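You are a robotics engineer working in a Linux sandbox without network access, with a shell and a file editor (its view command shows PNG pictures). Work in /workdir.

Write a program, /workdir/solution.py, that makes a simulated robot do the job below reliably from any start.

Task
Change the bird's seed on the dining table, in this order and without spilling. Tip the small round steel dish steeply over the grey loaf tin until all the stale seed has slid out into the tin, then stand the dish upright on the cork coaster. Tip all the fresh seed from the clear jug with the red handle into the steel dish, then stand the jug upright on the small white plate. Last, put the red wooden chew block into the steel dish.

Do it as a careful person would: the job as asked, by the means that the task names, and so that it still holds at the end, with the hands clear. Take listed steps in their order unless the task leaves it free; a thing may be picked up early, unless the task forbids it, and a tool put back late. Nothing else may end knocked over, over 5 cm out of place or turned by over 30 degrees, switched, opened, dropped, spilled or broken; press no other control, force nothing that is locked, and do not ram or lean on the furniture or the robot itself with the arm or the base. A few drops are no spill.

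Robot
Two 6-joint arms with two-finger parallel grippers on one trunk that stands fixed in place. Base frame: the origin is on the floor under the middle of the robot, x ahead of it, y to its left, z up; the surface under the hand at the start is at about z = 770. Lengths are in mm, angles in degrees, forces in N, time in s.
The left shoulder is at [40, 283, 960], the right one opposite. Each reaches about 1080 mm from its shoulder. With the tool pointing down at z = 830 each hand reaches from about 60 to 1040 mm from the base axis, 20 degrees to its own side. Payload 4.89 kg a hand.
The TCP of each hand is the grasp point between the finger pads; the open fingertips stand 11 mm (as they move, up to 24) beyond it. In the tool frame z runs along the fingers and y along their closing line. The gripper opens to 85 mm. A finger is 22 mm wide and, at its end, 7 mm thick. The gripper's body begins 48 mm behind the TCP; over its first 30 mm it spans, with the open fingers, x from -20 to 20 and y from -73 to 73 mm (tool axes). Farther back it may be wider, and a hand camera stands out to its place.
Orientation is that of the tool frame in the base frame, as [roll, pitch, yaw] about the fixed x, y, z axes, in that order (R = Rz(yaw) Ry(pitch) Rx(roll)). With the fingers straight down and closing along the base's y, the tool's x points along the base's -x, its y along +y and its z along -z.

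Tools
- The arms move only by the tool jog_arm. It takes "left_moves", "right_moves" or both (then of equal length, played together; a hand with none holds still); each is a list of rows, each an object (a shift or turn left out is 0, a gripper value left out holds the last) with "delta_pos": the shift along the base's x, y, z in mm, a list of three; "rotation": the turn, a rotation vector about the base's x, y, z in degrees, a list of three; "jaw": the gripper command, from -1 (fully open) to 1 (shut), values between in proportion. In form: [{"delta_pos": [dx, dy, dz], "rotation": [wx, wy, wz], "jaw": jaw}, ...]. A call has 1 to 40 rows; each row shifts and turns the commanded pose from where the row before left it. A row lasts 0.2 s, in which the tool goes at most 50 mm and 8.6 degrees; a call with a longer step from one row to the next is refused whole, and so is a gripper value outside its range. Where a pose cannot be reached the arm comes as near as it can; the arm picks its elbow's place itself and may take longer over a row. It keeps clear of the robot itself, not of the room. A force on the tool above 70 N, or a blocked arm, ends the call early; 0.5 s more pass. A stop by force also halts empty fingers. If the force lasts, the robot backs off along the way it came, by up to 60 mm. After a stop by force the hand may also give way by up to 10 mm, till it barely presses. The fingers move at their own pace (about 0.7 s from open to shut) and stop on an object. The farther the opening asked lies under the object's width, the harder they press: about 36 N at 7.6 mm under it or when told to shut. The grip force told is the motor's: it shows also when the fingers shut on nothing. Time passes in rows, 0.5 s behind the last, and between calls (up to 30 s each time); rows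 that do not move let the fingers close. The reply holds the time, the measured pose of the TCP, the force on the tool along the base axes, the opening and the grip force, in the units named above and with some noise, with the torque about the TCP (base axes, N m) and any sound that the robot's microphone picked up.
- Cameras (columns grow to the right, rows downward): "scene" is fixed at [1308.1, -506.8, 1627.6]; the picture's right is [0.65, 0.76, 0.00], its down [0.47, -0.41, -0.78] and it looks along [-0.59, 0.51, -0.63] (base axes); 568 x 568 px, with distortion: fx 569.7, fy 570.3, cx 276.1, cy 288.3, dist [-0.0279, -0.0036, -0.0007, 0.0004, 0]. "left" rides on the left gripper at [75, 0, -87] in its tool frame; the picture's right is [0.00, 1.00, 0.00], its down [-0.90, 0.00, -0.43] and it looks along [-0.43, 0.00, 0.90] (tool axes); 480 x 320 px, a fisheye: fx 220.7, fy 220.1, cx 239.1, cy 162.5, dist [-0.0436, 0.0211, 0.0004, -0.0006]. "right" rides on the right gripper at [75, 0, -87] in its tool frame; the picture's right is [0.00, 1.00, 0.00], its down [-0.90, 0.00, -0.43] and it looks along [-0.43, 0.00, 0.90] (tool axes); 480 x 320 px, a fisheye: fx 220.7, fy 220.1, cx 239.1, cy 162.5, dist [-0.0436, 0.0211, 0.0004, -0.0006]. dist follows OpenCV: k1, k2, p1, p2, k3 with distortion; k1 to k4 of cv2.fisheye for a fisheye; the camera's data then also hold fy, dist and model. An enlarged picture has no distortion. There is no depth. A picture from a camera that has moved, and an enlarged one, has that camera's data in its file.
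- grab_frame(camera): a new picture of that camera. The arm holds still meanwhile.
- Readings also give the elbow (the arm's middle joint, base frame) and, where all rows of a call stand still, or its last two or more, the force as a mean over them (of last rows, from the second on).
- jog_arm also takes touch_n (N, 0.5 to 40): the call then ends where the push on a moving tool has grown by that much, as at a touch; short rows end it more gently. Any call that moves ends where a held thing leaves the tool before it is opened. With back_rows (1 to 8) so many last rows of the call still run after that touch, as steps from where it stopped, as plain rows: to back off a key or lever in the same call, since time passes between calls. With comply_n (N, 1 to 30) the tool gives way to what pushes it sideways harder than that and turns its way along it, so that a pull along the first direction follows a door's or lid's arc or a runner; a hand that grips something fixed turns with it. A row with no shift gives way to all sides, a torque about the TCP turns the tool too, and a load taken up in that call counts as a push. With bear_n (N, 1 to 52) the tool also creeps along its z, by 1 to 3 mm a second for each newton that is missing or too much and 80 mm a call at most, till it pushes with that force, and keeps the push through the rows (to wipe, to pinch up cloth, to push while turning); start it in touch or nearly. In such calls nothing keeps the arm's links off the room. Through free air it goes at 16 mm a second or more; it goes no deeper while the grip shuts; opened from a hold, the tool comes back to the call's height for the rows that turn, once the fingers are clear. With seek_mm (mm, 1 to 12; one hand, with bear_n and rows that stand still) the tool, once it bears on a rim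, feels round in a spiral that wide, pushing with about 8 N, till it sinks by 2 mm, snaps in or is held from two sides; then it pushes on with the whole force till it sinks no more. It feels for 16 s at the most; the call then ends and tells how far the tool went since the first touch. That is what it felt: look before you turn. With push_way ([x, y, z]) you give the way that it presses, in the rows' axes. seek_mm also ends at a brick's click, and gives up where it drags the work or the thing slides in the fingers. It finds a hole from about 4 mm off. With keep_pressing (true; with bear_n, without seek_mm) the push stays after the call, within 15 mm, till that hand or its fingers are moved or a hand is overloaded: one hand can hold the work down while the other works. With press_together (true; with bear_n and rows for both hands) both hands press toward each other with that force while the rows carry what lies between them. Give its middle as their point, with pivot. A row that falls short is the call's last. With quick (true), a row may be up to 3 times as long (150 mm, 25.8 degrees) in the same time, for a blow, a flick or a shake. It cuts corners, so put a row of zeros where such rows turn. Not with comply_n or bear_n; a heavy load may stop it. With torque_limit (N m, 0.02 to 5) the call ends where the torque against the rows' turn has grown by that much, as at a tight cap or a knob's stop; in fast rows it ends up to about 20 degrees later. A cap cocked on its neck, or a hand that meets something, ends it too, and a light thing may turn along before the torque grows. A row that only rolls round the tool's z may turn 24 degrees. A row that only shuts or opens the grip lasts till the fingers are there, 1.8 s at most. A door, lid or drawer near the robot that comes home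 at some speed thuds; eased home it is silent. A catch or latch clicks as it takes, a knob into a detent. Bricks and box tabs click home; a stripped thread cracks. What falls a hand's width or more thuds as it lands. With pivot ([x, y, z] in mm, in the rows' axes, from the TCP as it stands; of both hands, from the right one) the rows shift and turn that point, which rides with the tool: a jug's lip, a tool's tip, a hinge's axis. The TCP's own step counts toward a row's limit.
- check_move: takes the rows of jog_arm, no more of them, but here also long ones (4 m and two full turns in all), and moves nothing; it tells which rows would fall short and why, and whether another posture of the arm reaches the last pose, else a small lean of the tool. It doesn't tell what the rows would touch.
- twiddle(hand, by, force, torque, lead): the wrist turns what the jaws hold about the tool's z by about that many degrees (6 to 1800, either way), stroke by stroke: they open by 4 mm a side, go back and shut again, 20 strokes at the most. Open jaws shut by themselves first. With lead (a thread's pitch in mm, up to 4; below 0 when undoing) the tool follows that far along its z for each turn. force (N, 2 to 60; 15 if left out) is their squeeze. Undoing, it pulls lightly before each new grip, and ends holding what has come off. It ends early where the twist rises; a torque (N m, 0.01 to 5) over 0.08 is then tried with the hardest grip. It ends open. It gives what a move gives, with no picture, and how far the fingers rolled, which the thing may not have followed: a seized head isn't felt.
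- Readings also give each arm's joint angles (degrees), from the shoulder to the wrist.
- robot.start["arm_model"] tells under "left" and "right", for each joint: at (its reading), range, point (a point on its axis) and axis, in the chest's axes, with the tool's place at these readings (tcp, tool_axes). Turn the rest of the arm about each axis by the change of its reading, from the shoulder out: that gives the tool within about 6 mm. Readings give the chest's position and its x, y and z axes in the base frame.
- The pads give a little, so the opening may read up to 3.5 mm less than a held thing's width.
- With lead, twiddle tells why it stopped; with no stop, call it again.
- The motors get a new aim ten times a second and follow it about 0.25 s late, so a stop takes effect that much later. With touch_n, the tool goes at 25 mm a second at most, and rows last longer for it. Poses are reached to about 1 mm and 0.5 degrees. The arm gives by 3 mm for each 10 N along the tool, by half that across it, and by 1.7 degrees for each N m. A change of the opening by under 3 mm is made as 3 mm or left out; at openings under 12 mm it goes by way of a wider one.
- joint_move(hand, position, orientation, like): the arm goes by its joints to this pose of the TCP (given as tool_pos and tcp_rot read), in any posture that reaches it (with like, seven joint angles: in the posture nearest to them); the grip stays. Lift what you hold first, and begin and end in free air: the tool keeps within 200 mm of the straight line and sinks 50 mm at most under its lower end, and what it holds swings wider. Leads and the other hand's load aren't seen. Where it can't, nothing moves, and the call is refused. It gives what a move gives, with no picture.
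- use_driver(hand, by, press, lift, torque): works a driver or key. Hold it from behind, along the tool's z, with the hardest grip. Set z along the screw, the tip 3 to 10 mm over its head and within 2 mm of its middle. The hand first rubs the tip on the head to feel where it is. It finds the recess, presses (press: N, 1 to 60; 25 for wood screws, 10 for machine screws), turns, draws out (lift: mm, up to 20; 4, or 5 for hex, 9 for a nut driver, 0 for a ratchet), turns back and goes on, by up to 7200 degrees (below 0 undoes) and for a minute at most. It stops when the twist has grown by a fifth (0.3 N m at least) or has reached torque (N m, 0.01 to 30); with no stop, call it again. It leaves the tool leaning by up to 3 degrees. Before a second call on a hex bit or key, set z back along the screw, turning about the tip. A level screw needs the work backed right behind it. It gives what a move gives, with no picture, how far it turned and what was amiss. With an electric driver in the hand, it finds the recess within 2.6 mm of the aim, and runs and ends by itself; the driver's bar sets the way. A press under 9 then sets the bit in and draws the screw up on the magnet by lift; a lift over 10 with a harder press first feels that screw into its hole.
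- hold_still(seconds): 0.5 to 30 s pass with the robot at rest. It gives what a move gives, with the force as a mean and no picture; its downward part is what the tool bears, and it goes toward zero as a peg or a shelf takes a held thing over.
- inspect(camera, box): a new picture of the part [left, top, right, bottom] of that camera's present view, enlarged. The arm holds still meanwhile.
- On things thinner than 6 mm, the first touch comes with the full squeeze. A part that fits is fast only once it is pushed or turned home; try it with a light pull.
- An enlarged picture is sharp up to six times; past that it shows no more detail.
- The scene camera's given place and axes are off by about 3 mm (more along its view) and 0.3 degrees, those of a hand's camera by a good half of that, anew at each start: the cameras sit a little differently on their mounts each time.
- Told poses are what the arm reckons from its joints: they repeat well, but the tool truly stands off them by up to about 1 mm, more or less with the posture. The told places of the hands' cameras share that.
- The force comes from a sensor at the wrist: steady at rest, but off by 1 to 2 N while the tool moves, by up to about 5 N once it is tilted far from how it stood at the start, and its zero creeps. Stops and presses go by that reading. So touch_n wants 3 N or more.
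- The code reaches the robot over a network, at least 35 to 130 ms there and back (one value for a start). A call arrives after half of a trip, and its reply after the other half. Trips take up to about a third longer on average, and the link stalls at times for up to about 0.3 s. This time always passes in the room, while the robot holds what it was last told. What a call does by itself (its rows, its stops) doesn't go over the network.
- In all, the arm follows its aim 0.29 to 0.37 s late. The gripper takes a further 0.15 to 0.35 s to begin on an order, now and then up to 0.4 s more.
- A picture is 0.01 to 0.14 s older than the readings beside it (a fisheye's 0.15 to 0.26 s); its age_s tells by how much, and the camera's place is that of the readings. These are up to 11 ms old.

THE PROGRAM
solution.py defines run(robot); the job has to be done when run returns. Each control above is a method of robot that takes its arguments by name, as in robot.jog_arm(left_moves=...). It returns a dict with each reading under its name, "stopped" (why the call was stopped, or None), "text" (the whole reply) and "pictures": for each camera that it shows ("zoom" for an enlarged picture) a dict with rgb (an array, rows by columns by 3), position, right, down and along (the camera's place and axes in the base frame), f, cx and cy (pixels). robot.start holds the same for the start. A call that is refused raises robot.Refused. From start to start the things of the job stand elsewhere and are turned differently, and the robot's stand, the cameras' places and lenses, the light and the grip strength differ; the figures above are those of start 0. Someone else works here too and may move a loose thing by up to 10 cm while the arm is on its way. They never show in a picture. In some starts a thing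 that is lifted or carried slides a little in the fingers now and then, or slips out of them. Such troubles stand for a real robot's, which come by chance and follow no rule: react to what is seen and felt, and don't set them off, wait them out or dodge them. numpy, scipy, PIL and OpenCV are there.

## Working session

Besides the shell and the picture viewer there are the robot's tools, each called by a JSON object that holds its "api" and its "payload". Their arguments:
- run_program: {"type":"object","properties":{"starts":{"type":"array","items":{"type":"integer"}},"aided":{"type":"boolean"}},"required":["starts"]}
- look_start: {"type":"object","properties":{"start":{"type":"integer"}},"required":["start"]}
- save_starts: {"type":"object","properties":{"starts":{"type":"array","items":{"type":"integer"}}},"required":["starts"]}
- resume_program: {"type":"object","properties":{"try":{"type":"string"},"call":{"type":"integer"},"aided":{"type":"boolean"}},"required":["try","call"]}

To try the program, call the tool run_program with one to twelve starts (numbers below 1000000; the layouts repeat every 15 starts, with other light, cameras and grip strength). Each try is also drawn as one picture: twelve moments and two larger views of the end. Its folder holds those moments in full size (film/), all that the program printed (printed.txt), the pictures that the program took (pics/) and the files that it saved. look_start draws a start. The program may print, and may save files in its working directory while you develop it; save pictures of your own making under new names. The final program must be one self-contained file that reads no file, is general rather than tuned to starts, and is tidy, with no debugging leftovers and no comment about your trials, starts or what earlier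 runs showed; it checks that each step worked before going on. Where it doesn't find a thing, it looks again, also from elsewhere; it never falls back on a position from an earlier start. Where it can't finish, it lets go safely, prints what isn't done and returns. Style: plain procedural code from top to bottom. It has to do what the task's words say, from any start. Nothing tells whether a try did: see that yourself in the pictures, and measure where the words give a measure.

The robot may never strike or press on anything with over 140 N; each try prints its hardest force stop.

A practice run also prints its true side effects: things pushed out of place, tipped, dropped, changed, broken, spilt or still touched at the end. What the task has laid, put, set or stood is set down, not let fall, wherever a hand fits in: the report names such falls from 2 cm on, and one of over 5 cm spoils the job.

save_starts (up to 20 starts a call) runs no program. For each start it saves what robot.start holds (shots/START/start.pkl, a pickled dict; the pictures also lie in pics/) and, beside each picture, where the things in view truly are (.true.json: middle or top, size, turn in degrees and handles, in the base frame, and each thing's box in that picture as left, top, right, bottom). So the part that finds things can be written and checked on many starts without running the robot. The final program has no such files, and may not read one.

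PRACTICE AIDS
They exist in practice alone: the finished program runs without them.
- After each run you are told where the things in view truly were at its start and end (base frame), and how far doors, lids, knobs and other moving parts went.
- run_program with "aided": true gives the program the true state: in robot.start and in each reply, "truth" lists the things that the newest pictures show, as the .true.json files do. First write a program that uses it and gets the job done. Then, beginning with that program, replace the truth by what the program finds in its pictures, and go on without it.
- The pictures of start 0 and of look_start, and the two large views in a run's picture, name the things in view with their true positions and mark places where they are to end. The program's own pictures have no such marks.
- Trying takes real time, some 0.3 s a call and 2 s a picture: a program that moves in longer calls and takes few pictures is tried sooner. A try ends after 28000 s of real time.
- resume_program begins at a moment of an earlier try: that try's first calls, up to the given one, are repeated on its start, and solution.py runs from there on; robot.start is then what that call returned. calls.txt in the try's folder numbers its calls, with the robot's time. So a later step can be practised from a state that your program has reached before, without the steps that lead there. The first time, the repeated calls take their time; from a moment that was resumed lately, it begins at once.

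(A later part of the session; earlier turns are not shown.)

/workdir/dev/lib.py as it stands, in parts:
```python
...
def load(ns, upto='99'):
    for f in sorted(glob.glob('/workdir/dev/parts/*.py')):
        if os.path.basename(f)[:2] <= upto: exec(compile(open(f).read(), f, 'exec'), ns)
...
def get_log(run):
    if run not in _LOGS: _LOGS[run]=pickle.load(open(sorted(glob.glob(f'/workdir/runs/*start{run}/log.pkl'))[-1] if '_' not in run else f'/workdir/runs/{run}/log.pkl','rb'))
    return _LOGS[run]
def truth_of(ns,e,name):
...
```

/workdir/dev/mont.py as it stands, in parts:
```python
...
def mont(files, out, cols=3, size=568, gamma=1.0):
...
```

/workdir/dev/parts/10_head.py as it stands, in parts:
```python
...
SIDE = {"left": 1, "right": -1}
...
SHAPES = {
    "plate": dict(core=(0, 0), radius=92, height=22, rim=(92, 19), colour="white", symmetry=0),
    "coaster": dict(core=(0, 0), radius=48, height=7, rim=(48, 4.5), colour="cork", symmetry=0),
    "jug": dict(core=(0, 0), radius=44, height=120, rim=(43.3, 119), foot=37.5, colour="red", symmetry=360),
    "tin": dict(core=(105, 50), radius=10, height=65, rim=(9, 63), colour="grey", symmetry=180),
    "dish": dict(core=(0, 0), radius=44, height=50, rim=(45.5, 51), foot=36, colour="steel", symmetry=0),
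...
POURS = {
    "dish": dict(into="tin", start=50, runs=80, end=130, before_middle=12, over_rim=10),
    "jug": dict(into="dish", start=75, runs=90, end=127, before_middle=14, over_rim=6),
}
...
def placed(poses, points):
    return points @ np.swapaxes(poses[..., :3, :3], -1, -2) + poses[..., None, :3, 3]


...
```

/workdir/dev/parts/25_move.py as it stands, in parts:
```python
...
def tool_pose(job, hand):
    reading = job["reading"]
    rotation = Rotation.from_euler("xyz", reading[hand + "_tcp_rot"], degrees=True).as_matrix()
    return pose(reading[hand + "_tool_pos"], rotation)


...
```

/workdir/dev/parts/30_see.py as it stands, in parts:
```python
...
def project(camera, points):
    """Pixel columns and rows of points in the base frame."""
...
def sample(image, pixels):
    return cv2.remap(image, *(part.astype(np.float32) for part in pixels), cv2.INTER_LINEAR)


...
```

```bash
cd /workdir && cat dev/parts/25_move.py dev/parts/30_see.py
```

```text
# ---------------------------------------------------------------- moving

def tool_pose(job, hand):
    reading = job["reading"]
    rotation = Rotation.from_euler("xyz", reading[hand + "_tcp_rot"], degrees=True).as_matrix()
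    return pose(reading[hand + "_tool_pos"], rotation)


def jaw_for(opening):
    return float(np.clip(1 - 2 * opening / 85, -1, 1))


def rows_through(poses, step, step_turn):
    """Rows for jog_arm that pass along the poses at an even pace, easing in and out."""
    shifts = np.diff(poses[:, :3, 3], axis=0)
    turns = np.array([turn_between(a, b) for a, b in zip(poses, poses[1:])])
    lengths = np.maximum(np.linalg.norm(shifts, axis=1) / step, np.linalg.norm(turns, axis=1) / step_turn)
    marks = np.concatenate([[0], np.cumsum(lengths + 1e-6)])
    count = int(np.ceil(marks[-1] + 0.01))
    pace = np.ones(count) if count < 3 else np.concatenate([[0.5], np.ones(count - 1), [0.5]])
    rows, last = [], poses[0]
    for mark in np.cumsum(pace) / pace.sum() * marks[-1]:
        i = min(np.searchsorted(marks, mark), len(poses) - 1) - 1
        part = (mark - marks[i]) / (marks[i + 1] - marks[i])
        here = pose(poses[i, :3, 3] + part * shifts[i], turn(part * turns[i]) @ poses[i, :3, :3])
        rows.append({"delta_pos": (here[:3, 3] - last[:3, 3]).tolist(),
                     "rotation": turn_between(last, here).tolist()})
        last = here
    return rows


def move(job, hand, poses, step=40, step_turn=8, opening=None, touch=None):
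    """Go through the poses. Returns True if a touch that was asked for ended the move."""
    poses = np.concatenate([tool_pose(job, hand)[None], np.reshape(poses, (-1, 4, 4))])
    rows = rows_through(poses, step, step_turn)
    if opening is not None:
        rows[0]["jaw"] = jaw_for(opening)
    extra = {} if touch is None else {"touch_n": touch}
    for first in range(0, len(rows), 40):
        job["reading"] = job["robot"].jog_arm(**{hand + "_moves": rows[first:first + 40]}, **extra)
        stopped = job["reading"]["stopped"]
        if stopped and touch is not None and "as was asked" in stopped:
            return True
        if stopped:
            raise Trouble(stopped)
    for settle in (True, False):
        now = tool_pose(job, hand)
        if (np.linalg.norm(now[:3, 3] - poses[-1, :3, 3]) < 4
                and np.linalg.norm(turn_between(now, poses[-1])) < 2):
            return False
        if settle:
            wait(job, 0.5)
    raise Trouble(f"the {hand} hand fell short of its aim")


def wait(job, seconds):
    job["reading"] = job["robot"].hold_still(seconds=seconds)


def set_fingers(job, hand, opening):
    job["reading"] = job["robot"].jog_arm(**{hand + "_moves": [{"jaw": jaw_for(opening)}]})


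def travel(job, hand, goal, opening):
    """Take the empty hand to a pose by a way that is clear of everything seen."""
    start, room = tool_pose(job, hand), room_model(job["things"])
    if distance(start, goal) < 3:
        return
    for detour in [[]] + [[view] for view in lookouts(hand)[1:]]:
        legs = [best_route(hand, a, b, room, opening) for a, b in zip([start, *detour], [*detour, goal])]
        if all(np.isfinite(cost) for cost, _ in legs):
            move(job, hand, np.concatenate([route for _, route in legs]), opening=opening)
            return
    raise Trouble(f"no clear way for the {hand} hand")

# ---------------------------------------------------------------- pictures

def project(camera, points):
    """Pixel columns and rows of points in the base frame."""
    axes = np.column_stack([camera["right"], camera["down"], camera["along"]])
    x, y, z = np.moveaxis(((points - camera["position"]) @ axes).astype(np.float32), -1, 0)
    k = [float(value) for value in camera.get("dist", (0, 0))]
    if camera.get("model") == "fisheye":
        off = np.hypot(x, y) + 1e-6
        angle = np.arctan2(off, z)
        scale = angle * (1 + np.polyval(k[::-1] + [0], angle ** 2)) / off
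    else:
        z = np.maximum(z, 1)
        off = np.minimum((x * x + y * y) / (z * z), 1)
        scale = (1 + k[0] * off + k[1] * off ** 2) / z
    return (camera["f"] * scale * x + camera["cx"], camera.get("fy", camera["f"]) * scale * y + camera["cy"])


def covered(picture, solids):
    """The picture, with what lies behind these convex solids (arrays of points) marked as hidden."""
    clear = picture["clear"].copy()
    for points in solids:
        if ((points - picture["position"]) @ picture["along"]).min() > 1:
            pixels = np.clip(np.column_stack(project(picture, points)), -9999, 9999).astype(np.int32)
            cv2.fillConvexPoly(clear, cv2.convexHull(pixels), 0)
    return {**picture, "clear": clear}


def solids_of(name, where):
    """The opaque parts of a thing; of the clear jug, these are its handle and the seed."""
    if name == "jug":
        solids = [np.vstack([ring(36, height, 12) for height in (0, 30)])]
        solids += [np.vstack([a + 7 * BALL, b + 7 * BALL]) for a, b in zip(HANDLE, HANDLE[1:])]
    else:
        shape, top = SHAPES[name], outline_of(name, 24)[0]
        narrower = shape.get("foot", shape["radius"]) / shape["radius"]
        solids = [np.vstack([top, top * (narrower, narrower, 0)])]
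    return [placed(where, points) for points in solids]


def robot_solids(job):
    solids = []
    for hand in SIDE:
        tool, body = tool_pose(job, hand), hand_spheres(job["reading"][hand + "_grip_width"])
        _, _, arm, radii = arm_posture(hand, tool)
        spheres = zip([*arm, *placed(tool, body[:, :3])], [*radii, *body[:, 3]])
        solids += [centre + radius * BALL for centre, radius in spheres]
    return solids


def prepared(job, picture):
    clear = np.ones(picture["rgb"].shape[:2], np.float32)
    if picture.get("model") == "fisheye":
        rows, columns = np.indices(clear.shape)
        clear[np.hypot(columns - picture["cx"], rows - picture["cy"]) > 0.48 * clear.shape[1]] = 0
    return covered({**picture, "clear": clear, "maps": {}}, robot_solids(job))


def look(job, spot=None, span=0, cameras=("scene", "left", "right")):
    """New pictures; with a spot, from the cameras that see it, enlarged to so far round it."""
    wait(job, 0.5)
    robot, pictures = job["robot"], []
    for camera in cameras:
        first, half = robot.start["pictures"][camera], np.inf
        if spot is not None:
            back = job["first"][camera] @ np.linalg.inv(tool_pose(job, camera)) if camera in SIDE else np.eye(4)
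            then = placed(back, spot[None])[0]
            size, middle = np.array(first["rgb"].shape[1::-1]), np.array(project(first, then))
            if (middle < 0).any() or (middle > size).any():
                continue
            half = round(span * first["f"] / np.linalg.norm(then - first["position"]))
        if half < 0.36 * min(first["rgb"].shape[:2]):
            column, row = (int(value) for value in np.clip(middle, half, size - half))
            reply = robot.inspect(camera=camera, box=[column - half, row - half, column + half, row + half])
            pictures.append(prepared(job, reply["pictures"]["zoom"]))
        else:
            pictures.append(prepared(job, robot.grab_frame(camera=camera)["pictures"][camera]))
    return pictures


def ramp(values, zero, one):
    return np.clip((values - zero) / (one - zero), 0, 1)


def colour_map(picture, colour):
    """How well each pixel has one of the things' colours, from 0 to 1."""
    r, g, b = cv2.split(cv2.GaussianBlur(picture["rgb"].astype(np.float32), (0, 0), 0.7) + 4)
    warm, cool = np.log(r / g), np.log(b / g)
    cork = ramp(np.hypot(warm - 0.37, cool + 0.46), 0.3, 0.18) * ramp(r, 70, 110)
    return {"red": ramp(warm + np.minimum(cool, 0), 0.3, 0.55),
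            "blue": ramp(cool - warm, 0.3, 0.5),
            "white": ramp(np.hypot(warm - 0.05, cool + 0.05), 0.3, 0.2) * ramp(g, 90, 130),
            "grey": ramp(np.hypot(warm, cool), 0.3, 0.1),
            "cork": cork, "steel": 1 - cork}[colour]


def edge_map(picture, blur):
    """Cosine and sine of twice the direction of the edges, each weakened where the edge is faint."""
    image = cv2.GaussianBlur(picture["rgb"].astype(np.float32), (0, 0), 0.7 + blur / 8)
    dx, dy = cv2.Sobel(image, -1, 1, 0) / 8, cv2.Sobel(image, -1, 0, 1) / 8
    xx, yy, xy = (cv2.GaussianBlur(part.mean(-1), (0, 0), blur) for part in (dx * dx, dy * dy, dx * dy))
    strongest = cv2.dilate(xx + yy, np.ones((int(5 * blur) // 2 * 2 + 1,) * 2))
    return np.dstack([xx - yy, 2 * xy]) / (np.sqrt((xx + yy) * strongest) + 6.25 / blur)[..., None]


def sample(image, pixels):
    return cv2.remap(image, *(part.astype(np.float32) for part in pixels), cv2.INTER_LINEAR)


# ---------------------------------------------------------------- finding things

def outline_of(name, count):
    """Evenly spaced points round a thing's top edge, and as many a little farther along it."""
    shape = SHAPES[name]
    around = ring(1, 0, 360) @ turn(0.5 * UP)
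    dense = np.sign(around) * (*shape["core"], 0) + shape["rim"][0] * around + shape["rim"][1] * UP
    dense = np.vstack([dense, dense[:1]])
    along = np.concatenate([[0], np.cumsum(np.linalg.norm(np.diff(dense, axis=0), axis=1))])
    marks = (np.arange(count) + 0.5) / count * along[-1]
    return [np.column_stack([np.interp(marks + on, along, part) for part in dense.T]) for on in (0, 0.5)]


def edges_of(name, eyes, count):
    """Like outline_of, with a vessel's sides and foot as seen from each of these places."""
    shape = SHAPES[name]
    edges = [np.broadcast_to(points, (len(eyes), count, 3)) for points in outline_of(name, count)]
    if "foot" not in shape:
        return edges
    flare = (shape["radius"] - shape["foot"]) / shape["height"]
    span = np.arccos(np.clip((shape["foot"] + flare * eyes[:, 2]) / np.hypot(*eyes[:, :2].T), -1, 0.95))
    steps = np.linspace(0.15, 0.85, count // 6)
    across = np.concatenate([-np.ones_like(steps), np.ones_like(steps), 2 * steps - 1])
    level = np.concatenate([steps, steps, 0 * steps]) * shape["height"]
    for i, on in enumerate((0, 0.5)):
        angle = bearing(eyes)[:, None] + np.degrees(span)[:, None] * across + on * (level == 0)
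        z = (level + on * (level > 0))[:, None]
        edges[i] = np.concatenate([edges[i], (shape["foot"] + flare * z) * heading(angle) + z * UP], 1)
    return edges


def spots_of(name):
    """Points that lie within a thing and show its colour."""
    if name == "jug":
        return HANDLE[1:-1]
    if "block" in name:
        return np.array(list(itertools.product((-9, 9), (-9, 9), (8, 24))), float)
    return outline_of(name, 8)[0] * (0.8, 0.8, 0.9)


def likeness(picture, name, poses, tolerance):
    """Above 0 where a picture speaks for a thing's pose, below where against it, 0 where it is hidden."""
    colour, eye, maps = SHAPES[name]["colour"], picture["position"], picture["maps"]
    pixels = tolerance * picture["f"] / np.median(np.linalg.norm(poses[:, :3, 3] - eye, axis=1))
    blur = 2 ** np.round(np.log2(np.clip(pixels / 2, 1, 16)))
    if blur not in maps:
        maps[blur] = edge_map(picture, blur)
    if (colour, blur) not in maps:
        maps[colour, blur] = cv2.GaussianBlur(colour_map(picture, colour), (0, 0), blur * 0.6)
    eyes = np.einsum("nji,nj->ni", poses[:, :3, :3], eye - poses[:, :3, 3])
    here, onward = (project(picture, points @ poses[:, :3, :3].transpose(0, 2, 1) + poses[:, None, :3, 3])
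                    for points in edges_of(name, eyes, 24 if tolerance > 10 else 72))
    du, dv = np.subtract(onward, here)
    cos, sin = np.moveaxis(sample(maps[blur], here), -1, 0)
    agree = (cos * (dv * dv - du * du) - sin * 2 * du * dv) / (du * du + dv * dv + 1e-12)
    seen = sample(picture["clear"], here)
    fit = (agree * seen).sum(1) / (seen.sum(1) + 1e-3)
    spots = project(picture, placed(poses, spots_of(name)))
    shown = sample(picture["clear"], spots)
    tint = ((sample(maps[colour, blur], spots) * shown).sum(1) + 0.25) / (shown.sum(1) + 0.5)
    return ((fit + 0.3 * (colour in ("red", "blue"))) * tint - 0.2) * seen.mean(1)


def offset_likeness(picture, name, poses, offset, step):
    """Every camera sits a little off its mount, so the poses are tried at offsets across its view.

    Returns the scores (offsets by poses), the offsets, and how firmly this camera tells a place.
    """
    sight = poses[len(poses) // 2, :3, 3] + SHAPES[name]["height"] / 2 * UP - picture["position"]
    across = np.linalg.svd(sight[None])[2][1:]
    error = 1.3 + 0.0042 * np.linalg.norm(sight)
    offsets = (across @ offset + step * np.array(list(itertools.product(range(-2, 3), repeat=2)))) @ across
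    scores = likeness(picture, name, shifted(poses, offsets[:, None]).reshape(-1, 4, 4), max(step, 2))
    unlikely = 0.01 * (offsets ** 2).sum(1, keepdims=True) / (error ** 2 + step ** 2)
    return scores.reshape(len(offsets), -1) - unlikely, offsets, across.T @ across / error ** 2


def refine(pictures, name, where):
    """Put an upright thing where the cameras' lines of sight to it cross: (evidence, pose, error)."""
    shape = SHAPES[name]
    angles = np.arange(-2, 3.0) if shape["symmetry"] else np.zeros(1)
    angles *= np.degrees(1 / (1.3 * shape["radius"] + 1.5 * shape["core"][0]))
    seen_at = np.zeros((len(pictures), 3))
    for step in (6, 4, 2, 1):
        poses = where @ standing([0, 0, 0], step * angles)
        views = [offset_likeness(picture, name, poses, offset, step) for picture, offset in zip(pictures, seen_at)]
        totals = sum(scores.max(0) for scores, _, _ in views) - 0.001 * step * abs(angles)
        best = totals.argmax()
        seen_at = np.array([offsets[scores[:, best].argmax()] for scores, offsets, _ in views])
        weights = np.array([ramp(scores[:, best].max(), 0, 0.3) * weight for scores, _, weight in views])
        firmness = weights.sum(0) + np.diag([0.005, 0.005, 100])
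        shift = np.linalg.solve(firmness, np.einsum("nij,nj->i", weights, seen_at))
        where, seen_at = shifted(poses[best], shift), seen_at - shift
    return totals.max(), where, np.linalg.eigvalsh(firmness)[0] ** -0.5


def unhidden(job, name, pictures):
    """The pictures, less what is held and what is taller than the thing and may stand before it."""
    seat = SEATS.get(name, [None])[0]
    before = {other: where for other, where in job["things"].items()
              if other != seat and SHAPES[other]["height"] > SHAPES[name]["height"]}
    if job["held"]:
        hand, held, grip = job["held"]
        before[held] = tool_pose(job, hand) @ np.linalg.inv(grip)
    solids = [solid for other, where in before.items() for solid in solids_of(other, where)]
    return [covered(picture, solids) for picture in pictures]


def free_spots(job, name, low, high):
    """A grid of places for a thing's foot, on the table or on its seat, where nothing else stands."""
    things = job["things"]
    spots = np.array([(*spot, TABLE) for spot in itertools.product(*map(np.arange, low, high, (12, 12)))])
    seat, rise, _ = SEATS.get(name, (None, 0, 0))
    if seat in things:
        seated = np.linalg.norm(spots[:, :2] - things[seat][:2, 3], axis=1) < SHAPES[seat]["radius"]
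        spots[seated, 2] = things[seat][2, 3] + rise
    if name != "dish":
        return spots
    held = [job["held"][1]] if job["held"] else []
    others = room_model(things, ["dish", "coaster", "red block", "blue block", *held])
    return spots[clearance(spots, others["boxes"][1:]) > SHAPES[name]["radius"] / 2]


def find(job, name, pictures, low, high):
    """Search a rectangle of the table for a thing, note its pose, and tell whether it was found."""
    pictures, spots = unhidden(job, name, pictures), free_spots(job, name, low, high)
    yaws = np.arange(0.0, SHAPES[name]["symmetry"] or 1, 30 if "block" in name else 10)
    scores = np.array([sum(likeness(picture, name, standing(spots, yaw), 12) for picture in pictures)
                       for yaw in yaws])
    fits, last = [], job["things"].get(name)
    for _ in range(3):
        yaw, spot = np.unravel_index(scores.argmax(), scores.shape)
        fits.append(refine(pictures, name, standing(spots[spot], yaws[yaw])))
        scores[:, np.linalg.norm(spots - spots[spot], axis=1) < 30] = -np.inf
    if last is not None:
        score, where, error = refine(pictures, name, last)
        fits.append((score + 0.15 * (distance(where, last) < 15), where, error))
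    score, where, error = max(fits, key=lambda fit: fit[0])
    if score < FOUND:
        return False
    if last is None or error < job["errors"][name] + 0.5 or distance(where, last, 2) > 3 * error:
        job["things"][name], job["errors"][name] = where, error
    return True


def find_again(job, name, pictures):
    """Like find, within the distance that someone may have moved the thing."""
    if not pictures or name not in job["things"]:
        return False
    last = job["things"][name][:2, 3]
    return find(job, name, pictures, last - 132, last + 133)


def look_at(job, name, where):
    shape = SHAPES[name]
    return look(job, where[:3, 3] + shape["height"] / 2 * UP, 120 + shape["radius"] + shape["core"][0])


def locate(job, name, pictures=None):
    """The pose of a thing after a new look at where it was."""
    if not find_again(job, name, pictures or look_at(job, name, job["things"][name])):
        raise Trouble(f"the {name} is not to be seen where it was")
    return job["things"][name]


def survey(job):
    """Find every thing, looking from other places while one that the job needs is missing."""
    missing = list(SHAPES)
    for views in zip(*map(lookouts, SIDE)):
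        for hand, view in zip(SIDE, views):
            travel(job, hand, view, 85)
        pictures = look(job)
        for name in missing.copy():
            found = find_again(job, name, pictures)
            if not found and name in job["things"]:
                found = find_again(job, name, look_at(job, name, job["things"][name]))
            if found or find(job, name, pictures, *SEARCHED):
                missing.remove(name)
        needed = [name for name in missing if name != "blue block"]
        if not needed:
            break
    for hand in SIDE:
        travel(job, hand, lookouts(hand)[0], 85)
    if needed:
        raise Trouble(f"cannot find the {' and the '.join(needed)}")


def grip_as_seen(job, pictures):
    """The grip, changed if the pictures show the thing to have swung, or slid along the fingers."""
    hand, name, grip = job["held"]
    swing, slide = np.array(list(itertools.product(range(-24, 25, 3), range(-6, 25, 3))), float).T
    grips = grip @ pose(np.outer(slide, (0, 0, -1)), turn(np.outer(swing, (0, 1, 0))))
    poses = tool_pose(job, hand) @ np.linalg.inv(grips)
    totals = sum(offset_likeness(picture, name, poses, np.zeros(3), 2.5)[0].max(0) for picture in pictures)
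    change = np.hypot(swing, slide)
    return grips[np.argmax(totals - 0.15 * (change > 0) - 0.003 * change)]


def seed_left(job, hand, name):
    """Whether the hand's camera shows the floor of a vessel speckled with yellowish grains."""
    picture, = look(job, cameras=[hand])
    x, y = np.mgrid[-32:33, -32:33]
    floor = placed(job["things"][name], np.column_stack([x.ravel(), y.ravel(), np.full(x.size, 6)]))
    patch = sample(picture["rgb"], project(picture, floor.reshape(*x.shape, 3)))
    _, green, blue = cv2.split(cv2.GaussianBlur(np.log(patch + 10.0), (0, 0), 2))
    xx, yy, xy = (cv2.Sobel(green, -1, *order) for order in ((2, 0), (0, 2), (1, 1)))
    grains = (xx * yy - xy * xy > 0.03 ** 2) & (green - blue > 0.17) & (np.hypot(x, y) < 22)
    return grains.sum() > 50
```

```bash
cd /workdir && cat dev/parts/50_task.py
```

```text
# ---------------------------------------------------------------- handling

def view_poses(job, hand, hover, opening):
    """Over the hover pose, and then leaning less so that the camera looks down, as the arm allows."""
    lean = np.degrees(np.arccos(np.clip(-hover[2, 2], -1, 1)))
    for less, rise in itertools.product((lean - 15, lean - 25, lean - 35, lean - 45), (40, 10)):
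        high = shifted(hover, rise * UP)
        view = high @ pose([0, 0, 0], turn([0, max(less, 0), 0]))
        if path_cost(hand, np.array([[view, high]]), room_model(job["things"]), opening)[0] < 2:
            return high, view
    return hover, hover


def still_there(job, name, where):
    """The pose of a thing as seen now, unless it has been moved away."""
    seen = min(like_poses(name, locate(job, name)), key=lambda like: abs(turn_between(like, where)[2]))
    if distance(seen, where) > 20 or abs(turn_between(seen, where)[2]) > 15:
        raise Trouble(f"the {name} is no longer where it was")
    return seen


def let_go(job):
    hand, name, _ = job["held"]
    set_fingers(job, hand, FINGERS[name]["go"])
    job["held"] = None


def feel_hold(job):
    """Raise if the fingers have shut on nothing."""
    hand, name, _ = job["held"]
    wait(job, 0.5)
    if job["reading"][hand + "_grip_width"] < 1:
        job["held"] = None
        raise Trouble(f"the {name} has slipped out of the fingers")


def check_carry(job, target=None):
    """Note any slide of the held thing, and tell whether its target has stayed in its place."""
    feel_hold(job)
    hand, name, grip = job["held"]
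    before = job["things"][target] if target else tool_pose(job, hand) @ np.linalg.inv(grip)
    pictures = look_at(job, target or name, before)
    job["held"] = (hand, name, grip_as_seen(job, pictures))
    return not target or distance(locate(job, target, pictures), before) < 15


def pick_up(job, hand, name, grip, where):
    opening = FINGERS[name]["come"]
    high, view = view_poses(job, hand, shifted(where @ grip, HOVER * UP), opening)
    travel(job, hand, high, opening)
    move(job, hand, view)
    where = still_there(job, name, where)
    move(job, hand, [high, shifted(where @ grip, 40 * UP)], step=20)
    where = still_there(job, name, where)
    if move(job, hand, [shifted(where @ grip, 36 * UP), where @ grip], touch=5):
        raise Trouble(f"the fingers met something on the way down to the {name}")
    still_there(job, name, where)
    set_fingers(job, hand, 0)
    job["held"], job["errors"][name] = (hand, name, grip), np.inf
    wait(job, 0.5)
    least, most = FINGERS[name]["widths"]
    if not least <= job["reading"][hand + "_grip_width"] <= most:
        let_go(job)
        raise Trouble(f"the fingers did not get a proper hold of the {name}")
    move(job, hand, shifted(where @ grip, LIFT * UP), step=8)


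def carry_to(job, target, options_for):
    """Carry the held thing to the best of the options, made anew if it slides or the target is moved."""
    check_carry(job)
    for _ in range(4):
        hand, name, grip = job["held"]
        options = options_for(hand, name, grip, job["things"])
        _, route, option = with_route(hand, name, grip, job["things"], tool_pose(job, hand), options)
        if option is None:
            raise Trouble(f"no clear way to carry the {name}")
        route = lowered(hand, route, room_model(job["things"], [name]), load_spheres(name, grip))
        move(job, hand, route, step=20, step_turn=5)
        stayed, now = check_carry(job, target), job["held"][2]
        if stayed and np.hypot(distance(grip, now), np.linalg.norm(turn_between(grip, now))) < 8:
            return option
    raise Trouble(f"the {name} keeps sliding, or its target keeps moving")


def pour_out(job):
    """Tip the held vessel slowly over its target, shake out the last of the seed, and tip it back."""
    hand, name, _ = job["held"]
    pour = POURS[name]
    settings = carry_to(job, pour["into"], pour_options)[2]

    def tipping(first, last):
        return tipped(name, things, np.linspace(first, last, 9), *settings) @ grip

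    things, grip = dict(job["things"]), job["held"][2]
    try:
        move(job, hand, tipping(pour["start"], pour["runs"]), step=6, step_turn=2.5)
        if not check_carry(job, pour["into"]):
            raise Trouble(f"the {pour['into']} has been moved")
        grip = job["held"][2]
        move(job, hand, tipping(pour["runs"], pour["end"]), step=6, step_turn=1)
        steepest, sway = tool_pose(job, hand), 4 * heading(settings[1])
        wait(job, 0.5)
        move(job, hand, [shifted(steepest, side * sway) for side in (1, -1) * 4 + (0,)], step=8)
        wait(job, 1)
        feel_hold(job)
        job["full"].remove(name)
    finally:
        tilt = tilt_of(tool_pose(job, hand) @ np.linalg.inv(grip))
        move(job, hand, tipping(tilt, pour["start"]), step=20, step_turn=4)


def set_down(job, stops=None):
    """Stand the held thing on its seat, or at one of the given poses on the table, and look at it."""
    hand, name, _ = job["held"]
    seat = SEATS[name][0] if stops is None else None

    def options_for(hand, name, grip, things):
        return place_options(hand, name, grip, things, final_places(name, things) if seat else stops)

    place = carry_to(job, seat, options_for)[2]
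    if seat:
        place = pose(final_places(name, job["things"])[0, :3, 3], place[:3, :3])
    tool = place @ job["held"][2]
    move(job, hand, [shifted(tool, HOVER * UP), shifted(tool, 30 * UP)], step=12)
    touched = move(job, hand, shifted(tool, -20 * UP), step=3, touch=4)
    if not touched or distance(tool_pose(job, hand), tool) > 16:
        move(job, hand, shifted(tool, HOVER * UP), step=12)
        raise Trouble(f"the {name} did not come to stand where it should")
    let_go(job)
    job["things"][name] = place
    hover = shifted(tool_pose(job, hand), HOVER * UP)
    move(job, hand, hover, step=10)
    move(job, hand, view_poses(job, hand, hover, FINGERS[name]["go"]), step=20)
    locate(job, name)


def clear_hands(job):
    """Put down whatever is held, then take both hands up and out of the way."""
    if job["held"]:
        try:
            set_down(job, free_places(job["held"][1], job["things"]))
        except Trouble as trouble:
            print("trouble:", trouble)
    if job["held"]:
        here = tool_pose(job, job["held"][0])
        move(job, job["held"][0], shifted(here, (TABLE - here[2, 3]) * UP), step=5, touch=4)
        let_go(job)
    for hand in SIDE:
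        here = tool_pose(job, hand)
        lifts = [shifted(here, rise * UP) for rise in (HOVER, 45, 20)]
        lifts = [lift for lift in lifts if arm_posture(hand, lift)[1] > 8]
        if lifts and here[2, 3] < TABLE + 120:
            move(job, hand, lifts[0], step=15)
        travel(job, hand, lookouts(hand)[0], 85)


# ---------------------------------------------------------------- the job

def open_steps(job):
    """What is still to do, in order, as (thing, whether it must be poured out first, words)."""
    steps, things = [], job["things"]
    for name, (seat, _, slack) in SEATS.items():
        pour = name in job["full"]
        if pour:
            steps.append((name, True, f"tip the {name} out into the {POURS[name]['into']}"))
        if pour or name not in things or seat not in things or distance(things[name], things[seat], 2) > slack:
            steps.append((name, False, f"put the {name} {'into' if seat == 'dish' else 'on'} the {seat}"))
    return steps


def do_step(job, name, pour):
    """Take a thing on toward its seat; a vessel that still shows seed is due for one more pour."""
    hand, grip, where, pour, stop = plan_carry(name, job["things"], pour)
    pick_up(job, hand, name, grip, where)
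    if pour:
        pour_out(job)
    set_down(job, None if stop is None else stop[None])
    if pour and seed_left(job, hand, name):
        print(f"seed seems to be left in the {name}")
        if name not in job["poured again"]:
            job["poured again"].add(name)
            job["full"].add(name)


def run(robot):
    job = {"robot": robot, "reading": robot.start, "things": {}, "errors": {}, "held": None,
           "full": set(POURS), "poured again": set()}
    job["first"] = {hand: tool_pose(job, hand) for hand in SIDE}
    setbacks = 0
    for attempt in itertools.count():
        give_up = attempt >= ATTEMPTS or setbacks >= SETBACKS
        try:
            clear_hands(job)
            survey(job)
            if not open_steps(job):
                print("done")
                return
            if not give_up:
                name, pour, words = open_steps(job)[0]
                print("next:", words)
                do_step(job, name, pour)
                setbacks = 0
        except (Trouble, robot.Refused) as trouble:
            print("trouble:", trouble)
            setbacks += 1
        if give_up:
            break
    print("not done:", "; ".join(words for _, _, words in open_steps(job)) or "the last look at the table")
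```

```bash
cd /workdir && ls; ls dev; cat dev/lib.py dev/logger.py dev/t26.py; ls -d tries/* 2>/dev/null | tail -40
```

```text
dev
pics
runs
shots
solution.py
start0
aided.py
base.py
exp1.py
exp2.py
exphead.py
fake.py
lib.py
logger.py
mont.py
parts
parts_v0
parts_v1
parts_v2
show.py
sol_v3.py
t1.py
t10.py
t11.py
t12.py
t13.py
t14.py
t15.py
t16.py
t17.py
t18.py
t19.py
t2.py
t20.py
t21.py
t22.py
t23.py
t24.py
t25.py
t26.py
t27.py
t28.py
t29.py
t3.py
t30.py
t31.py
t4.py
t5.py
t6.py
t7.py
t8.py
t9.py
import glob, json, pickle, time, sys, os
def load(ns, upto='99'):
    for f in sorted(glob.glob('/workdir/dev/parts/*.py')):
        if os.path.basename(f)[:2] <= upto: exec(compile(open(f).read(), f, 'exec'), ns)
def true_things(ns, lst):
    np=ns['np']; out={}
    names={'bird seed cup':'dish','loaf tin':'tin','cork coaster':'coaster','measuring jug':'jug','side plate':'plate'}
    for t in lst:
        n=names.get(t['name']) or ('blue block' if 'red block' in out else 'red block')
        c=np.array(t['centre'],float); c[2]=t['foot_top_z'][0]
        c+=ns['heading'](np.float64(t['yaw']))*{'dish':-2,'jug':-21}.get(n,0)
        out[n]=ns['standing'](c,float(t['yaw']))
    return out
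def layout(ns, s):
    lst=[]
    for st in (s,s+15):
        for c in ('scene','left','right'):
            f=f'/workdir/shots/{st}/pics/000_{c}.true.json'
            if os.path.exists(f):
                for t in json.load(open(f))['things']:
                    if not any(u['centre']==t['centre'] for u in lst): lst.append(t)
    return true_things(ns,lst)
def overlay(ns,p,items,centre,half_mm=110,size=400,label=''):
    np=ns['np']; cv2=ns['cv2']
    u,v=ns['project'](p,np.asarray(centre,float)); half=min(half_mm*p['f']/np.linalg.norm(centre-p['position']),170); k=size/2/half
    M=np.array([[k,0,size/2-k*u],[0,k,size/2-k*v]],float)
    im=cv2.warpAffine(p['rgb'][:,:,::-1].copy(),M,(size,size),flags=cv2.INTER_CUBIC); im=(255*(im/255.)**0.75).astype(np.uint8)
    if 'clear' in p:
        m=cv2.warpAffine(p['clear'],M,(size,size)); im[...,0]=np.where(m<.5,np.minimum(im[...,0].astype(int)+70,255),im[...,0])
    for n,T,col in items:
        eye=ns['placed'](np.linalg.inv(T),p['position'][None])
        P=np.vstack([ns['edges_of'](n,eye,48)[0][0],ns['spots_of'](n)[:None if n=='jug' else 0]])
        a,b=ns['project'](p,ns['placed'](T,P))
        for x,y in zip(a,b): cv2.circle(im,(int((k*(x-u)+size/2)*8),int((k*(y-v)+size/2)*8)),9,col,-1,cv2.LINE_AA,3)
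    cv2.putText(im,label,(4,14),0,0.45,(0,255,255),1)
    return im
def log_truth(ns,e):
    """true poses from a log entry, matched to the names by the program's own belief"""
    np=ns['np']; out={}
    names={'bird seed cup':'dish','loaf tin':'tin','cork coaster':'coaster','measuring jug':'jug','side plate':'plate'}
    blocks=[t for t in e['truth'] if 'block' in t['name']]
    for t in e['truth']:
        n=names.get(t['name'])
        if n is None:
            if t not in blocks: continue
            n='red block' if t is blocks[0] else 'blue block'
            if 'blue block' in e['things']: n='blue block' if np.linalg.norm(e['things']['blue block'][:2,3]-t['centre'][:2])<25 else 'red block'
        if t['tilt']>12 and 'block' not in n: continue
        c=np.array(t['centre'],float); c[2]=t['foot_top_z'][0]
        c+=ns['heading'](np.float64(t['yaw']))*{'dish':-2,'jug':-21}.get(n,0)
        out[n]=ns['standing'](c,float(t['yaw']))
    return out
_LOGS={}
def get_log(run):
    if run not in _LOGS: _LOGS[run]=pickle.load(open(sorted(glob.glob(f'/workdir/runs/*start{run}/log.pkl'))[-1] if '_' not in run else f'/workdir/runs/{run}/log.pkl','rb'))
    return _LOGS[run]
def truth_of(ns,e,name):
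    np=ns['np']; names={'bird seed cup':'dish','loaf tin':'tin','cork coaster':'coaster','measuring jug':'jug','side plate':'plate'}
    c=[t for t in e['truth'] if names.get(t['name'],'block')==name.split()[-1]]
    if 'block' in name:
        blue=[t for t in c if np.linalg.norm(np.array(t['centre'][:2])-min([(721,226),(350,720),(686,262),(757,262)],key=lambda b:np.linalg.norm(np.array(t['centre'][:2])-b)))<3]
        if name=='blue block': c=blue
        else:
            c=[t for t in c if not any(t is b for b in blue)]
            if len(c)>1 and name in e['things']: c=[min(c,key=lambda t:np.linalg.norm(np.array(t['centre'])-e['things'][name][:3,3]))]
    if not c: return None
    t=c[0]; p=np.array(t['centre'],float); p[2]=t['foot_top_z'][0] if 'block' not in name else p[2]-15
    p+=ns['heading'](np.float64(t['yaw']))*{'dish':-2,'jug':-21}.get(name,0)
    return ns['standing'](p,float(t['yaw']))
def replay(ns,e):
    job=dict(reading=e['reading'],things=dict(e['things']),errors=dict(e['errors']),held=e['held'],dbg=[])
    return job,[ns['prepared'](job,p) for c,p in e['pics'].items()]

# ---- practice logging
import pickle, time as _time
_L=dict(log=[],truth=[],t=0)
class _Proxy:
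    def __init__(s,r): s._r=r; s.start=r.start; s.Refused=r.Refused
    def __getattr__(s,k):
        f=getattr(s._r,k)
        def g(**a):
            out=f(**a)
            if k in('grab_frame','inspect'): _L['truth']+=[t for t in out.get('truth',[]) if not any(t['centre']==u['centre'] for u in _L['truth'])]
            if k=='jog_arm' and out['stopped'] and 'as was asked' in out['stopped']: _L['touch']=out
            return out
        return g
_NAMES={'bird seed cup':'dish','loaf tin':'tin','cork coaster':'coaster','measuring jug':'jug','side plate':'plate'}
def _true(name,near):
    c=[t for t in _L['truth'] if _NAMES.get(t['name'],'block')==name.split()[-1]]
    if not c: return None,None
    t=min(c,key=lambda t:np.linalg.norm(np.array(t['centre'])-near[:3,3]))
    p=np.array(t['centre'],float); p[2]=t['foot_top_z'][0]; p+=heading(np.float64(t['yaw']))*{'dish':-2,'jug':-21}.get(name,0)
    return standing(p,float(t['yaw'])),t
_look,_find,_gas,_run,_plan,_refine,_seed=look,find,grip_as_seen,run,plan_carry,refine,seed_left
def look(job,spot=None,span=0,cameras=("scene","left","right")):
    import sys
    _L['truth']=[]; _L['job']=job
    pics=_look(job,spot,span,cameras); f=sys._getframe(1); name=f.f_locals.get('name')
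    if f.f_code.co_name=='look_at': f=f.f_back
    _L['log'].append(dict(tag=f.f_code.co_name,name=name,caller=f.f_back.f_code.co_name,
        pics={('scene' if np.linalg.norm(p['position']-job['robot'].start['pictures']['scene']['position'])<20 else min(SIDE,key=lambda h:np.linalg.norm(tool_pose(job,h)[:3,3]-p['position']))):{k:v for k,v in p.items() if k not in('maps','clear')} for p in pics},
        truth=_L['truth'],things=dict(job['things']),errors=dict(job['errors']),held=job['held'],reading={k:v for k,v in job['reading'].items() if k not in('pictures','text','truth')}))
    return pics
def refine(*a):
    r=_refine(*a); _L['fits'].append(r); return r
def find(job,name,pictures,low,high):
    _L['fits']=fits=[]; ok=_find(job,name,pictures,low,high); sc,W,_=max(fits,key=lambda f:f[0])
    T,t=_true(name,W); e=_L['log'][-1]; alt=max([f[0] for f in fits if distance(f[1],W)>25],default=0)
    kept=job['things'].get(name,W); err=distance(kept,T,2) if T is not None else -1
    sym=SHAPES[name]['symmetry']; dy=(turn_between(T,kept)[2]+sym/2)%sym-sym/2 if sym and T is not None else 0
    if name=='blue block' and ok: return ok
    if not ok or err>6.5 or sc<0.45 or alt>0.75*sc or abs(dy)>7:
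        print(f"   {len(_L['log'])-1} t{job['reading']['time_s']:.0f} {e['tag']} {name} sc {sc:.2f} alt {alt:.2f} err {err:.1f} (new {distance(W,T,2) if T is not None else -1:.1f}) yaw {dy:.0f} s {job['errors'].get(name,0):.1f}"+(f" TILT {t['tilt']}" if t and t['tilt']>4 else ''))
    return ok
def grip_as_seen(job,pictures):
    hand,name,grip=job['held']; new=_gas(job,pictures); tool=tool_pose(job,hand); V=tool@np.linalg.inv(new); T,t=_true(name,V)
    c=placed(V,np.array([[21 if name=='jug' else 0,0,SHAPES[name]['height']/2]]))[0]; ch=np.linalg.norm(turn_between(grip,new)); sl=distance(grip,new)
    if ch+sl>0.1 or (t and (np.linalg.norm(np.array(t['centre'])-c)>6 or abs(t['tilt']-tilt_of(V))>5)):
        print(f"   {len(_L['log'])-1} t{job['reading']['time_s']:.0f} held {name} swing {ch:.0f} slide {sl:.0f} w {job['reading'][hand+'_grip_width']}", *(('left off (tool)',np.round(tool[:3,:3].T@(np.array(t['centre'])-c)),'tilt',t['tilt'],round(tilt_of(V))) if t else ()))
    return new
def seed_left(job,hand,name):
    r=_seed(job,hand,name)
    if r: print('   SEED LEFT',name)
    return r
def plan_carry(name,things,pour):
    t0=_time.process_time(); r=_plan(name,things,pour)
    print(f"   t{_L['job']['reading']['time_s']:.0f} plan {r[0]} grip {np.round(r[1][:3,3])} lean {np.degrees(np.arccos(-r[1][2,2])):.0f} pour {r[3]} stop {None if r[4] is None else np.round(r[4][:2,3])} cpu {_time.process_time()-t0:.0f}")
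    return r
def run(robot):
    try: _run(_Proxy(robot))
    finally: pickle.dump(_L['log'],open('log.pkl','wb'))
import sys; sys.path.insert(0,'dev')
from lib import *
src=open('dev/parts/30_see.py').read().replace('return grains.sum() > 70','return grains.sum(),np.percentile((green-blue)[(xx * yy - xy * xy > 0.03 ** 2)& (np.hypot(x, y) < 22)].tolist() or [0],[10,50,90]).round(2)')
load(globals(),'25'); exec(src)
for r in sys.argv[1].split(','):
    L=get_log(r)
    for i,e in enumerate(L):
        if e['tag'] in('locate','seed_left') and e['name'] in POURS and not e['held']:
            n=e['name']; T=truth_of(globals(),e,n)
            if T is None: continue
            hand=min(SIDE,key=lambda h:np.linalg.norm(np.array(e['reading'][h+'_tool_pos'])-T[:3,3]))
            job=dict(reading=e['reading'],things={n:T}); tool=tool_pose(job,hand)
            if hand not in e['pics'] or -tool[2,2]<0.85: continue
            look=lambda *a,**k:[e['pics'][hand]]
            print(r,i,n,e['caller'],*seed_left(job,hand,n),end='; ')
```

```bash
cd /workdir && cat dev/fake.py; cat dev/t29.py dev/t30.py dev/t31.py; nproc; free -g
```

```text
import sys; sys.path.insert(0,'dev')
from lib import *
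load(globals(),'99')
import pickle, io, contextlib
def all_spheres(h,T):
    j,reach,arm,radii=arm_posture(h,T); base=np.array([60,420*SIDE[h],960.]); out=(arm[5]-arm[6])/90; up=arm[0]-137*out; body=hand_spheres(85)
    return np.vstack([arm,placed(T,body[:,:3])]),np.concatenate([radii,body[:,3]])
class Fake:
    class Refused(Exception): pass
    def __init__(s,st):
        s.start=pickle.load(open(f'/workdir/shots/{st}/start.pkl','rb')); s.T={h:tool_pose({'reading':s.start},h) for h in SIDE}; s.w={h:85. for h in SIDE}; s.t=0; s.hs=[]
    def rd(s,stopped=None):
        r={'stopped':stopped,'time_s':s.t}
        for h in SIDE:
            r[h+'_tool_pos']=s.T[h][:3,3].copy(); r[h+'_tcp_rot']=Rotation.from_matrix(s.T[h][:3,:3]).as_euler('xyz',degrees=True); r[h+'_grip_width']=s.w[h]
        return r
    def hold_still(s,seconds): s.t+=seconds; return s.rd()
    def jog_arm(s,left_moves=None,right_moves=None,touch_n=None):
        h='left' if left_moves else 'right'; rows=left_moves or right_moves; assert len(rows)<=40
        job=getattr(s,'job',{'held':None})
        for r in rows:
            d=np.array(r.get('delta_pos',[0,0,0.])); w=np.array(r.get('rotation',[0,0,0.])); assert np.linalg.norm(d)<=50 and np.linalg.norm(w)<=8.6
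            s.T[h]=pose(s.T[h][:3,3]+d,turn(w)@s.T[h][:3,:3]); s.t+=0.2
            if 'jaw' in r: s.w[h]=(1-r['jaw'])*42.5 or (30 if s.last=='red block' else 9)
            j,reach,_,_=arm_posture(h,s.T[h]); s.minreach=min(s.minreach,reach); s.mindip=min(getattr(s,'mindip',0),j[0])
            (A,a),(B,b)=(all_spheres(q,s.T[q]) for q in SIDE); s.gap=min(getattr(s,'gap',999),(np.linalg.norm(A[:,None]-B,axis=-1)-a[:,None]-b).min())
            if job['held']: s.hs.append((job['held'][1],(s.T[h]@np.linalg.inv(job['held'][2]))))
            if touch_n and job['held']:
                _,n,G=job['held']; V=s.T[h]@np.linalg.inv(G); floor=TABLE
                seat,rise,_=SEATS[n]
                if distance(V,s.true[seat],2)<40: floor=s.true[seat][2,3]+rise
                if V[2,3]<=floor: s.true[n]=V; return s.rd('as was asked')
        s.t+=.5
        return s.rd()
def survey(job):
    job['robot'].job=job; job['things'].update(job['robot'].true)
def look_at(*a): return None
def locate(job,name,pictures=None):
    R=job['robot']; R.last=name
    if R.move and R.move[0]==name:
        R.true[name]=R.move[1]; R.move=None
    job['things'][name]=R.true[name]; return R.true[name]
def grip_as_seen(job,pictures): return job['held'][2]
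def seed_left(job,hand,name): return False
def on_table(s,p,r):
    x,y=p[:2]
    if s==2: return x>290+r and y>60+r
    return (x-y)/2**.5>(250+115)/2**.5*0+255+r*0.8 and (x+y)/2**.5>95+r*0.8 and (x+y)/2**.5<1130-r
def trial(s,rng=None,which=None):
    R=Fake(s); R.true=layout(globals(),s); R.move=None; R.minreach=999; tag=''
    if 'blue block' not in R.true: pass
    if which:
        for k in range(200):
            T=R.true[which]; d=heading(rng.uniform(0,360))*rng.uniform(50,100); N=standing(T[:3,3]+d,bearing(T[:3,0])+rng.uniform(-20,20))
            sh=SHAPES[which]; pts=ring(sh['radius'],0,12)[:,None]+np.array([[a*sh['core'][0],b*sh['core'][1],0] for a in(-1,0,1) for b in(-1,1)]); pts=pts.reshape(-1,3)
            if which=='jug': pts=np.vstack([pts,[84,0,0]])
            if clearance(placed(N,pts),room_model(R.true,[which])['boxes'][1:]).min()>20 and min(np.linalg.norm(N[:2,3]-(60,420*q)) for q in(-1,1))<1030: break
        R.move=(which,N); tag=f'{which} {np.round(d[:2])}'
    out=io.StringIO(); t0=time.time()
    with contextlib.redirect_stdout(out): run(R)
    L=out.getvalue().splitlines(); zs={n:np.round(np.percentile([V[2,3]-770 for m,V in R.hs if m==n and tilt_of(V)<45] or [0],[50,80,100])).astype(int).tolist() for n in POURS}; tag+=str(zs)
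    print(s,tag,L[-1],'|',sum('next' in l for l in L),'carries',sorted({l for l in L if 'trouble' in l}),f'robot {R.t:.0f}s cpu {time.time()-t0:.0f}s reach {R.minreach:.0f} dip {R.mindip:.0f} gap {R.gap:.0f}',flush=True)
if __name__=='__main__':
    exec(sys.argv[1])
import sys; sys.path.insert(0,'dev')
from lib import *; from mont import mont
load(globals(),'40')
L=get_log(sys.argv[1])
for i,e in enumerate(L[:24]):
    t={x['name']:x for x in e['truth']}
    print(i,e['tag'],e['name'],e['reading']['time_s'],'w',e['reading']['left_grip_width'],'tin',(t['loaf tin']['centre'],t['loaf tin']['yaw']) if 'loaf tin' in t else None,'dish',(t['bird seed cup']['centre'],t['bird seed cup']['tilt']) if 'bird seed cup' in t else None)
ims=[]
for i in eval(sys.argv[2]):
    for c,p in L[i]['pics'].items():
        im=(255*(p['rgb'][:,:,::-1]/255.)**.75).astype(np.uint8); cv2.putText(im,f'{i} {c}',(4,14),0,.5,(0,255,255),1); ims.append(im)
mont(ims,'pics/m.png',4,420)
import sys; sys.path.insert(0,'dev')
from lib import *; from mont import mont
load(globals(),'40')
np.set_printoptions(precision=0,suppress=True,linewidth=200)
L=get_log('019_start112'); ims=[]
for i in (6,18):
    e=L[i]; hand,n,G=e['held']; tool=tool_pose(e,hand); V=tool@np.linalg.inv(G); things=e['things']; true={**things,'tin':truth_of(globals(),e,'tin')}
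    S=np.array(list(itertools.product(bearing(L[4]['held'][2][:3,3])+np.arange(-180,180,1.),range(0,360,12),(0,-45,45),(0,))),float)
    P=tipped(n,things,80.,*S.T); k=np.argmin(np.linalg.norm(P[:,:3,3]-V[:3,3],axis=1)+100*np.linalg.norm(P[:,:3,:3]-V[:3,:3],axis=(1,2))); s=S[k]
    print(i,'settings',s,'tin believed',things['tin'][:3,3],bearing(things['tin'][:3,0]).round(1))
    G2=L[i+1]['held'][2]
    for lift in (0,30):
      for tilt in (80,100,115,130):
        T=tipped(n,things,float(tilt),*s[:3],lift)@G2; body=hand_spheres(11); j,reach,arm,radii=arm_posture(hand,T); box=room_model(true,[n])['boxes']
        g=clearance(placed(T,body[:,:3]),box)-body[:,3]; ga=clearance(arm,box)-radii; ld=load_spheres(n,G2); gl=clearance(placed(T,ld[:,:3]),box)
        other=placed(T,np.array([[-45,0,-100.]]))
        print('  lift',lift,'tilt',tilt,'hand',round(g.min()),g.argmin(),'arm',round(ga.min()),ga.argmin(),'load',round(gl.min()),'back box centre',clearance(other,box),other,'x axis',T[:3,0]*100,'z',T[:3,2]*100)
for i,c in ((7,'scene'),(7,'right'),(3,'scene'),(3,'right'),(19,'scene'),(19,'right')):
    e=L[i]; p=e['pics'][c]; T=tool_pose(e,'left'); body=hand_spheres(e['reading']['left_grip_width'])
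    im=cv2.resize((255*(p['rgb'][:,:,::-1]/255.)**.6).astype(np.uint8),None,fx=1,fy=1)
    for C,r in zip(placed(T,body[:,:3]),body[:,3]):
        u,v=project(p,C); cv2.circle(im,(int(u),int(v)),int(r*p['f']/np.linalg.norm(C-p['position'])),(0,255,0),1,cv2.LINE_AA)
    ims.append(im)
mont(ims,'pics/m.png',3,560)
import sys; sys.path.insert(0,'dev')
from lib import *; from mont import mont
load(globals(),'40')
np.set_printoptions(precision=0,suppress=True,linewidth=200)
L=get_log('019_start112')
for i,s in ((6,(-132,252,-45)),(18,(-144,252,0))):
    e=L[i]; hand,n,G=e['held']; things=e['things']; true={**things,'tin':truth_of(globals(),e,'tin')}
    G0=L[i-1]['held'][2]; print(i,[(round(o[0],2),o[2]) for o in pour_options(hand,n,G0,L[i-1]['things'])[:5]])
    G2=L[i+1]['held'][2]; print(' grip change',distance(G0,G2),turn_between(G0,G2))
    for lift in (30,60):
      for tilt in (100,115,130):
        T=tipped(n,things,float(tilt),*np.float64(s),lift)@G2; j,reach,arm,radii=arm_posture(hand,T); box=room_model(true,[n])['boxes']; names=['table','beam']+[k for k in true if k!=n for _ in range(1+(k=='jug'))]
        g=np.array([clearance(arm,[b])-radii for b in box])
        print('  lift',lift,'tilt',tilt,j,{k:(round(r.min()),int(r.argmin())) for k,r in zip(names,g) if r.min()<70},arm[7],arm[10])
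2
               total        used        free      shared  buff/cache   available
Mem:               3           0           3           0           0           3
Swap:              0           0           0
```

```bash
cd /workdir && export OMP_NUM_THREADS=1 OPENBLAS_NUM_THREADS=1; ls runs runs/*/log.pkl; cat > dev/t32.py <<'EOF'
import sys; sys.path.insert(0,'dev')
from lib import *; from mont import mont
load(globals(),'30')
def seedmap(picture,name,where):
    x, y = np.mgrid[-32:33, -32:33]
    floor = placed(where, np.column_stack([x.ravel(), y.ravel(), np.full(x.size, 6)])).reshape(*x.shape,3)
    patch = sample(picture["rgb"], project(picture, floor))
    eye = placed(np.linalg.inv(where), picture['position'][None])[0]
    part=(SHAPES[name]['height']-6)/(eye[2]-6)
    cross=np.hypot(x+part*(eye[0]-x),y+part*(eye[1]-y))
    _, green, blue = cv2.split(cv2.GaussianBlur(np.log(patch + 10.0), (0, 0), 2))
    xx, yy, xy = (cv2.Sobel(green, -1, *order) for order in ((2, 0), (0, 2), (1, 1)))
    g=(xx * yy - xy * xy > 0.03 ** 2) & (green - blue > 0.17) & (np.hypot(x, y) < 22)
    ok=cross<34 if name=='dish' else abs(cross-43)>6
    return patch,g,ok&(np.hypot(x,y)<22)
ims=[]
for f in sorted(glob.glob('runs/*/log.pkl')):
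    r=f.split('/')[1]
    try: L=get_log(r)
    except Exception as ex: print(r,ex); continue
    for i,e in enumerate(L):
        if e.get('tag') in('locate','seed_left') and e.get('name') in POURS and not e['held']:
            n=e['name']; T=truth_of(globals(),e,n)
            if T is None: continue
            hand=min(SIDE,key=lambda h:np.linalg.norm(np.array(e['reading'][h+'_tool_pos'])-T[:3,3]))
            tool=tool_pose(e,hand)
            if hand not in e['pics'] or (-tool[2,2]<0.85 and e['tag']!='seed_left') or tool[2,3]-T[2,3]<SHAPES[n]['height']+30: continue
            if e['tag']=='seed_left': T=e['things'][n]
            patch,g,ok=seedmap(e['pics'][hand],n,T)
            im=cv2.resize((255*(patch[:,:,::-1]/255.)**.7).astype(np.uint8),None,fx=2,fy=2); m=cv2.resize(ok.astype(np.uint8),None,fx=2,fy=2)
            cv2.drawContours(im,cv2.findContours(m,cv2.RETR_LIST,cv2.CHAIN_APPROX_NONE)[0],-1,(0,255,0),1)
            cv2.putText(im,f"{r[:3]} {i} {e['tag'][0]}",(2,11),0,.38,(0,255,255),1); cv2.putText(im,f"{g.sum()} {(g&ok).sum()} /{ok.sum()}",(2,125),0,.4,(0,255,255),1)
            ims.append(im)
    _LOGS=sys.modules['lib']._LOGS; _LOGS.clear()
print(len(ims)); mont(ims,'pics/m.png',12,130)
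EOF
python3 dev/t32.py
```

```text
runs/010_start31/log.pkl
runs/010_start41/log.pkl
runs/010_start44/log.pkl
runs/011_start44/log.pkl
runs/011_start47/log.pkl
runs/011_start51/log.pkl
runs/014_start48/log.pkl
runs/014_start58/log.pkl
runs/019_start112/log.pkl

runs:
002_start0
003_start0
004_start0
005_start0
006_start0
007_start17
007_start2
008_start17
008_start2
008_start32
009_start31
009_start41
009_start44
010_start31
010_start41
010_start44
011_start44
011_start47
011_start51
012_start51
013_start51
014_start48
014_start58
015_start109
015_start110
015_start112
016_start112
017_start112
018_start112
019_start112
43
```

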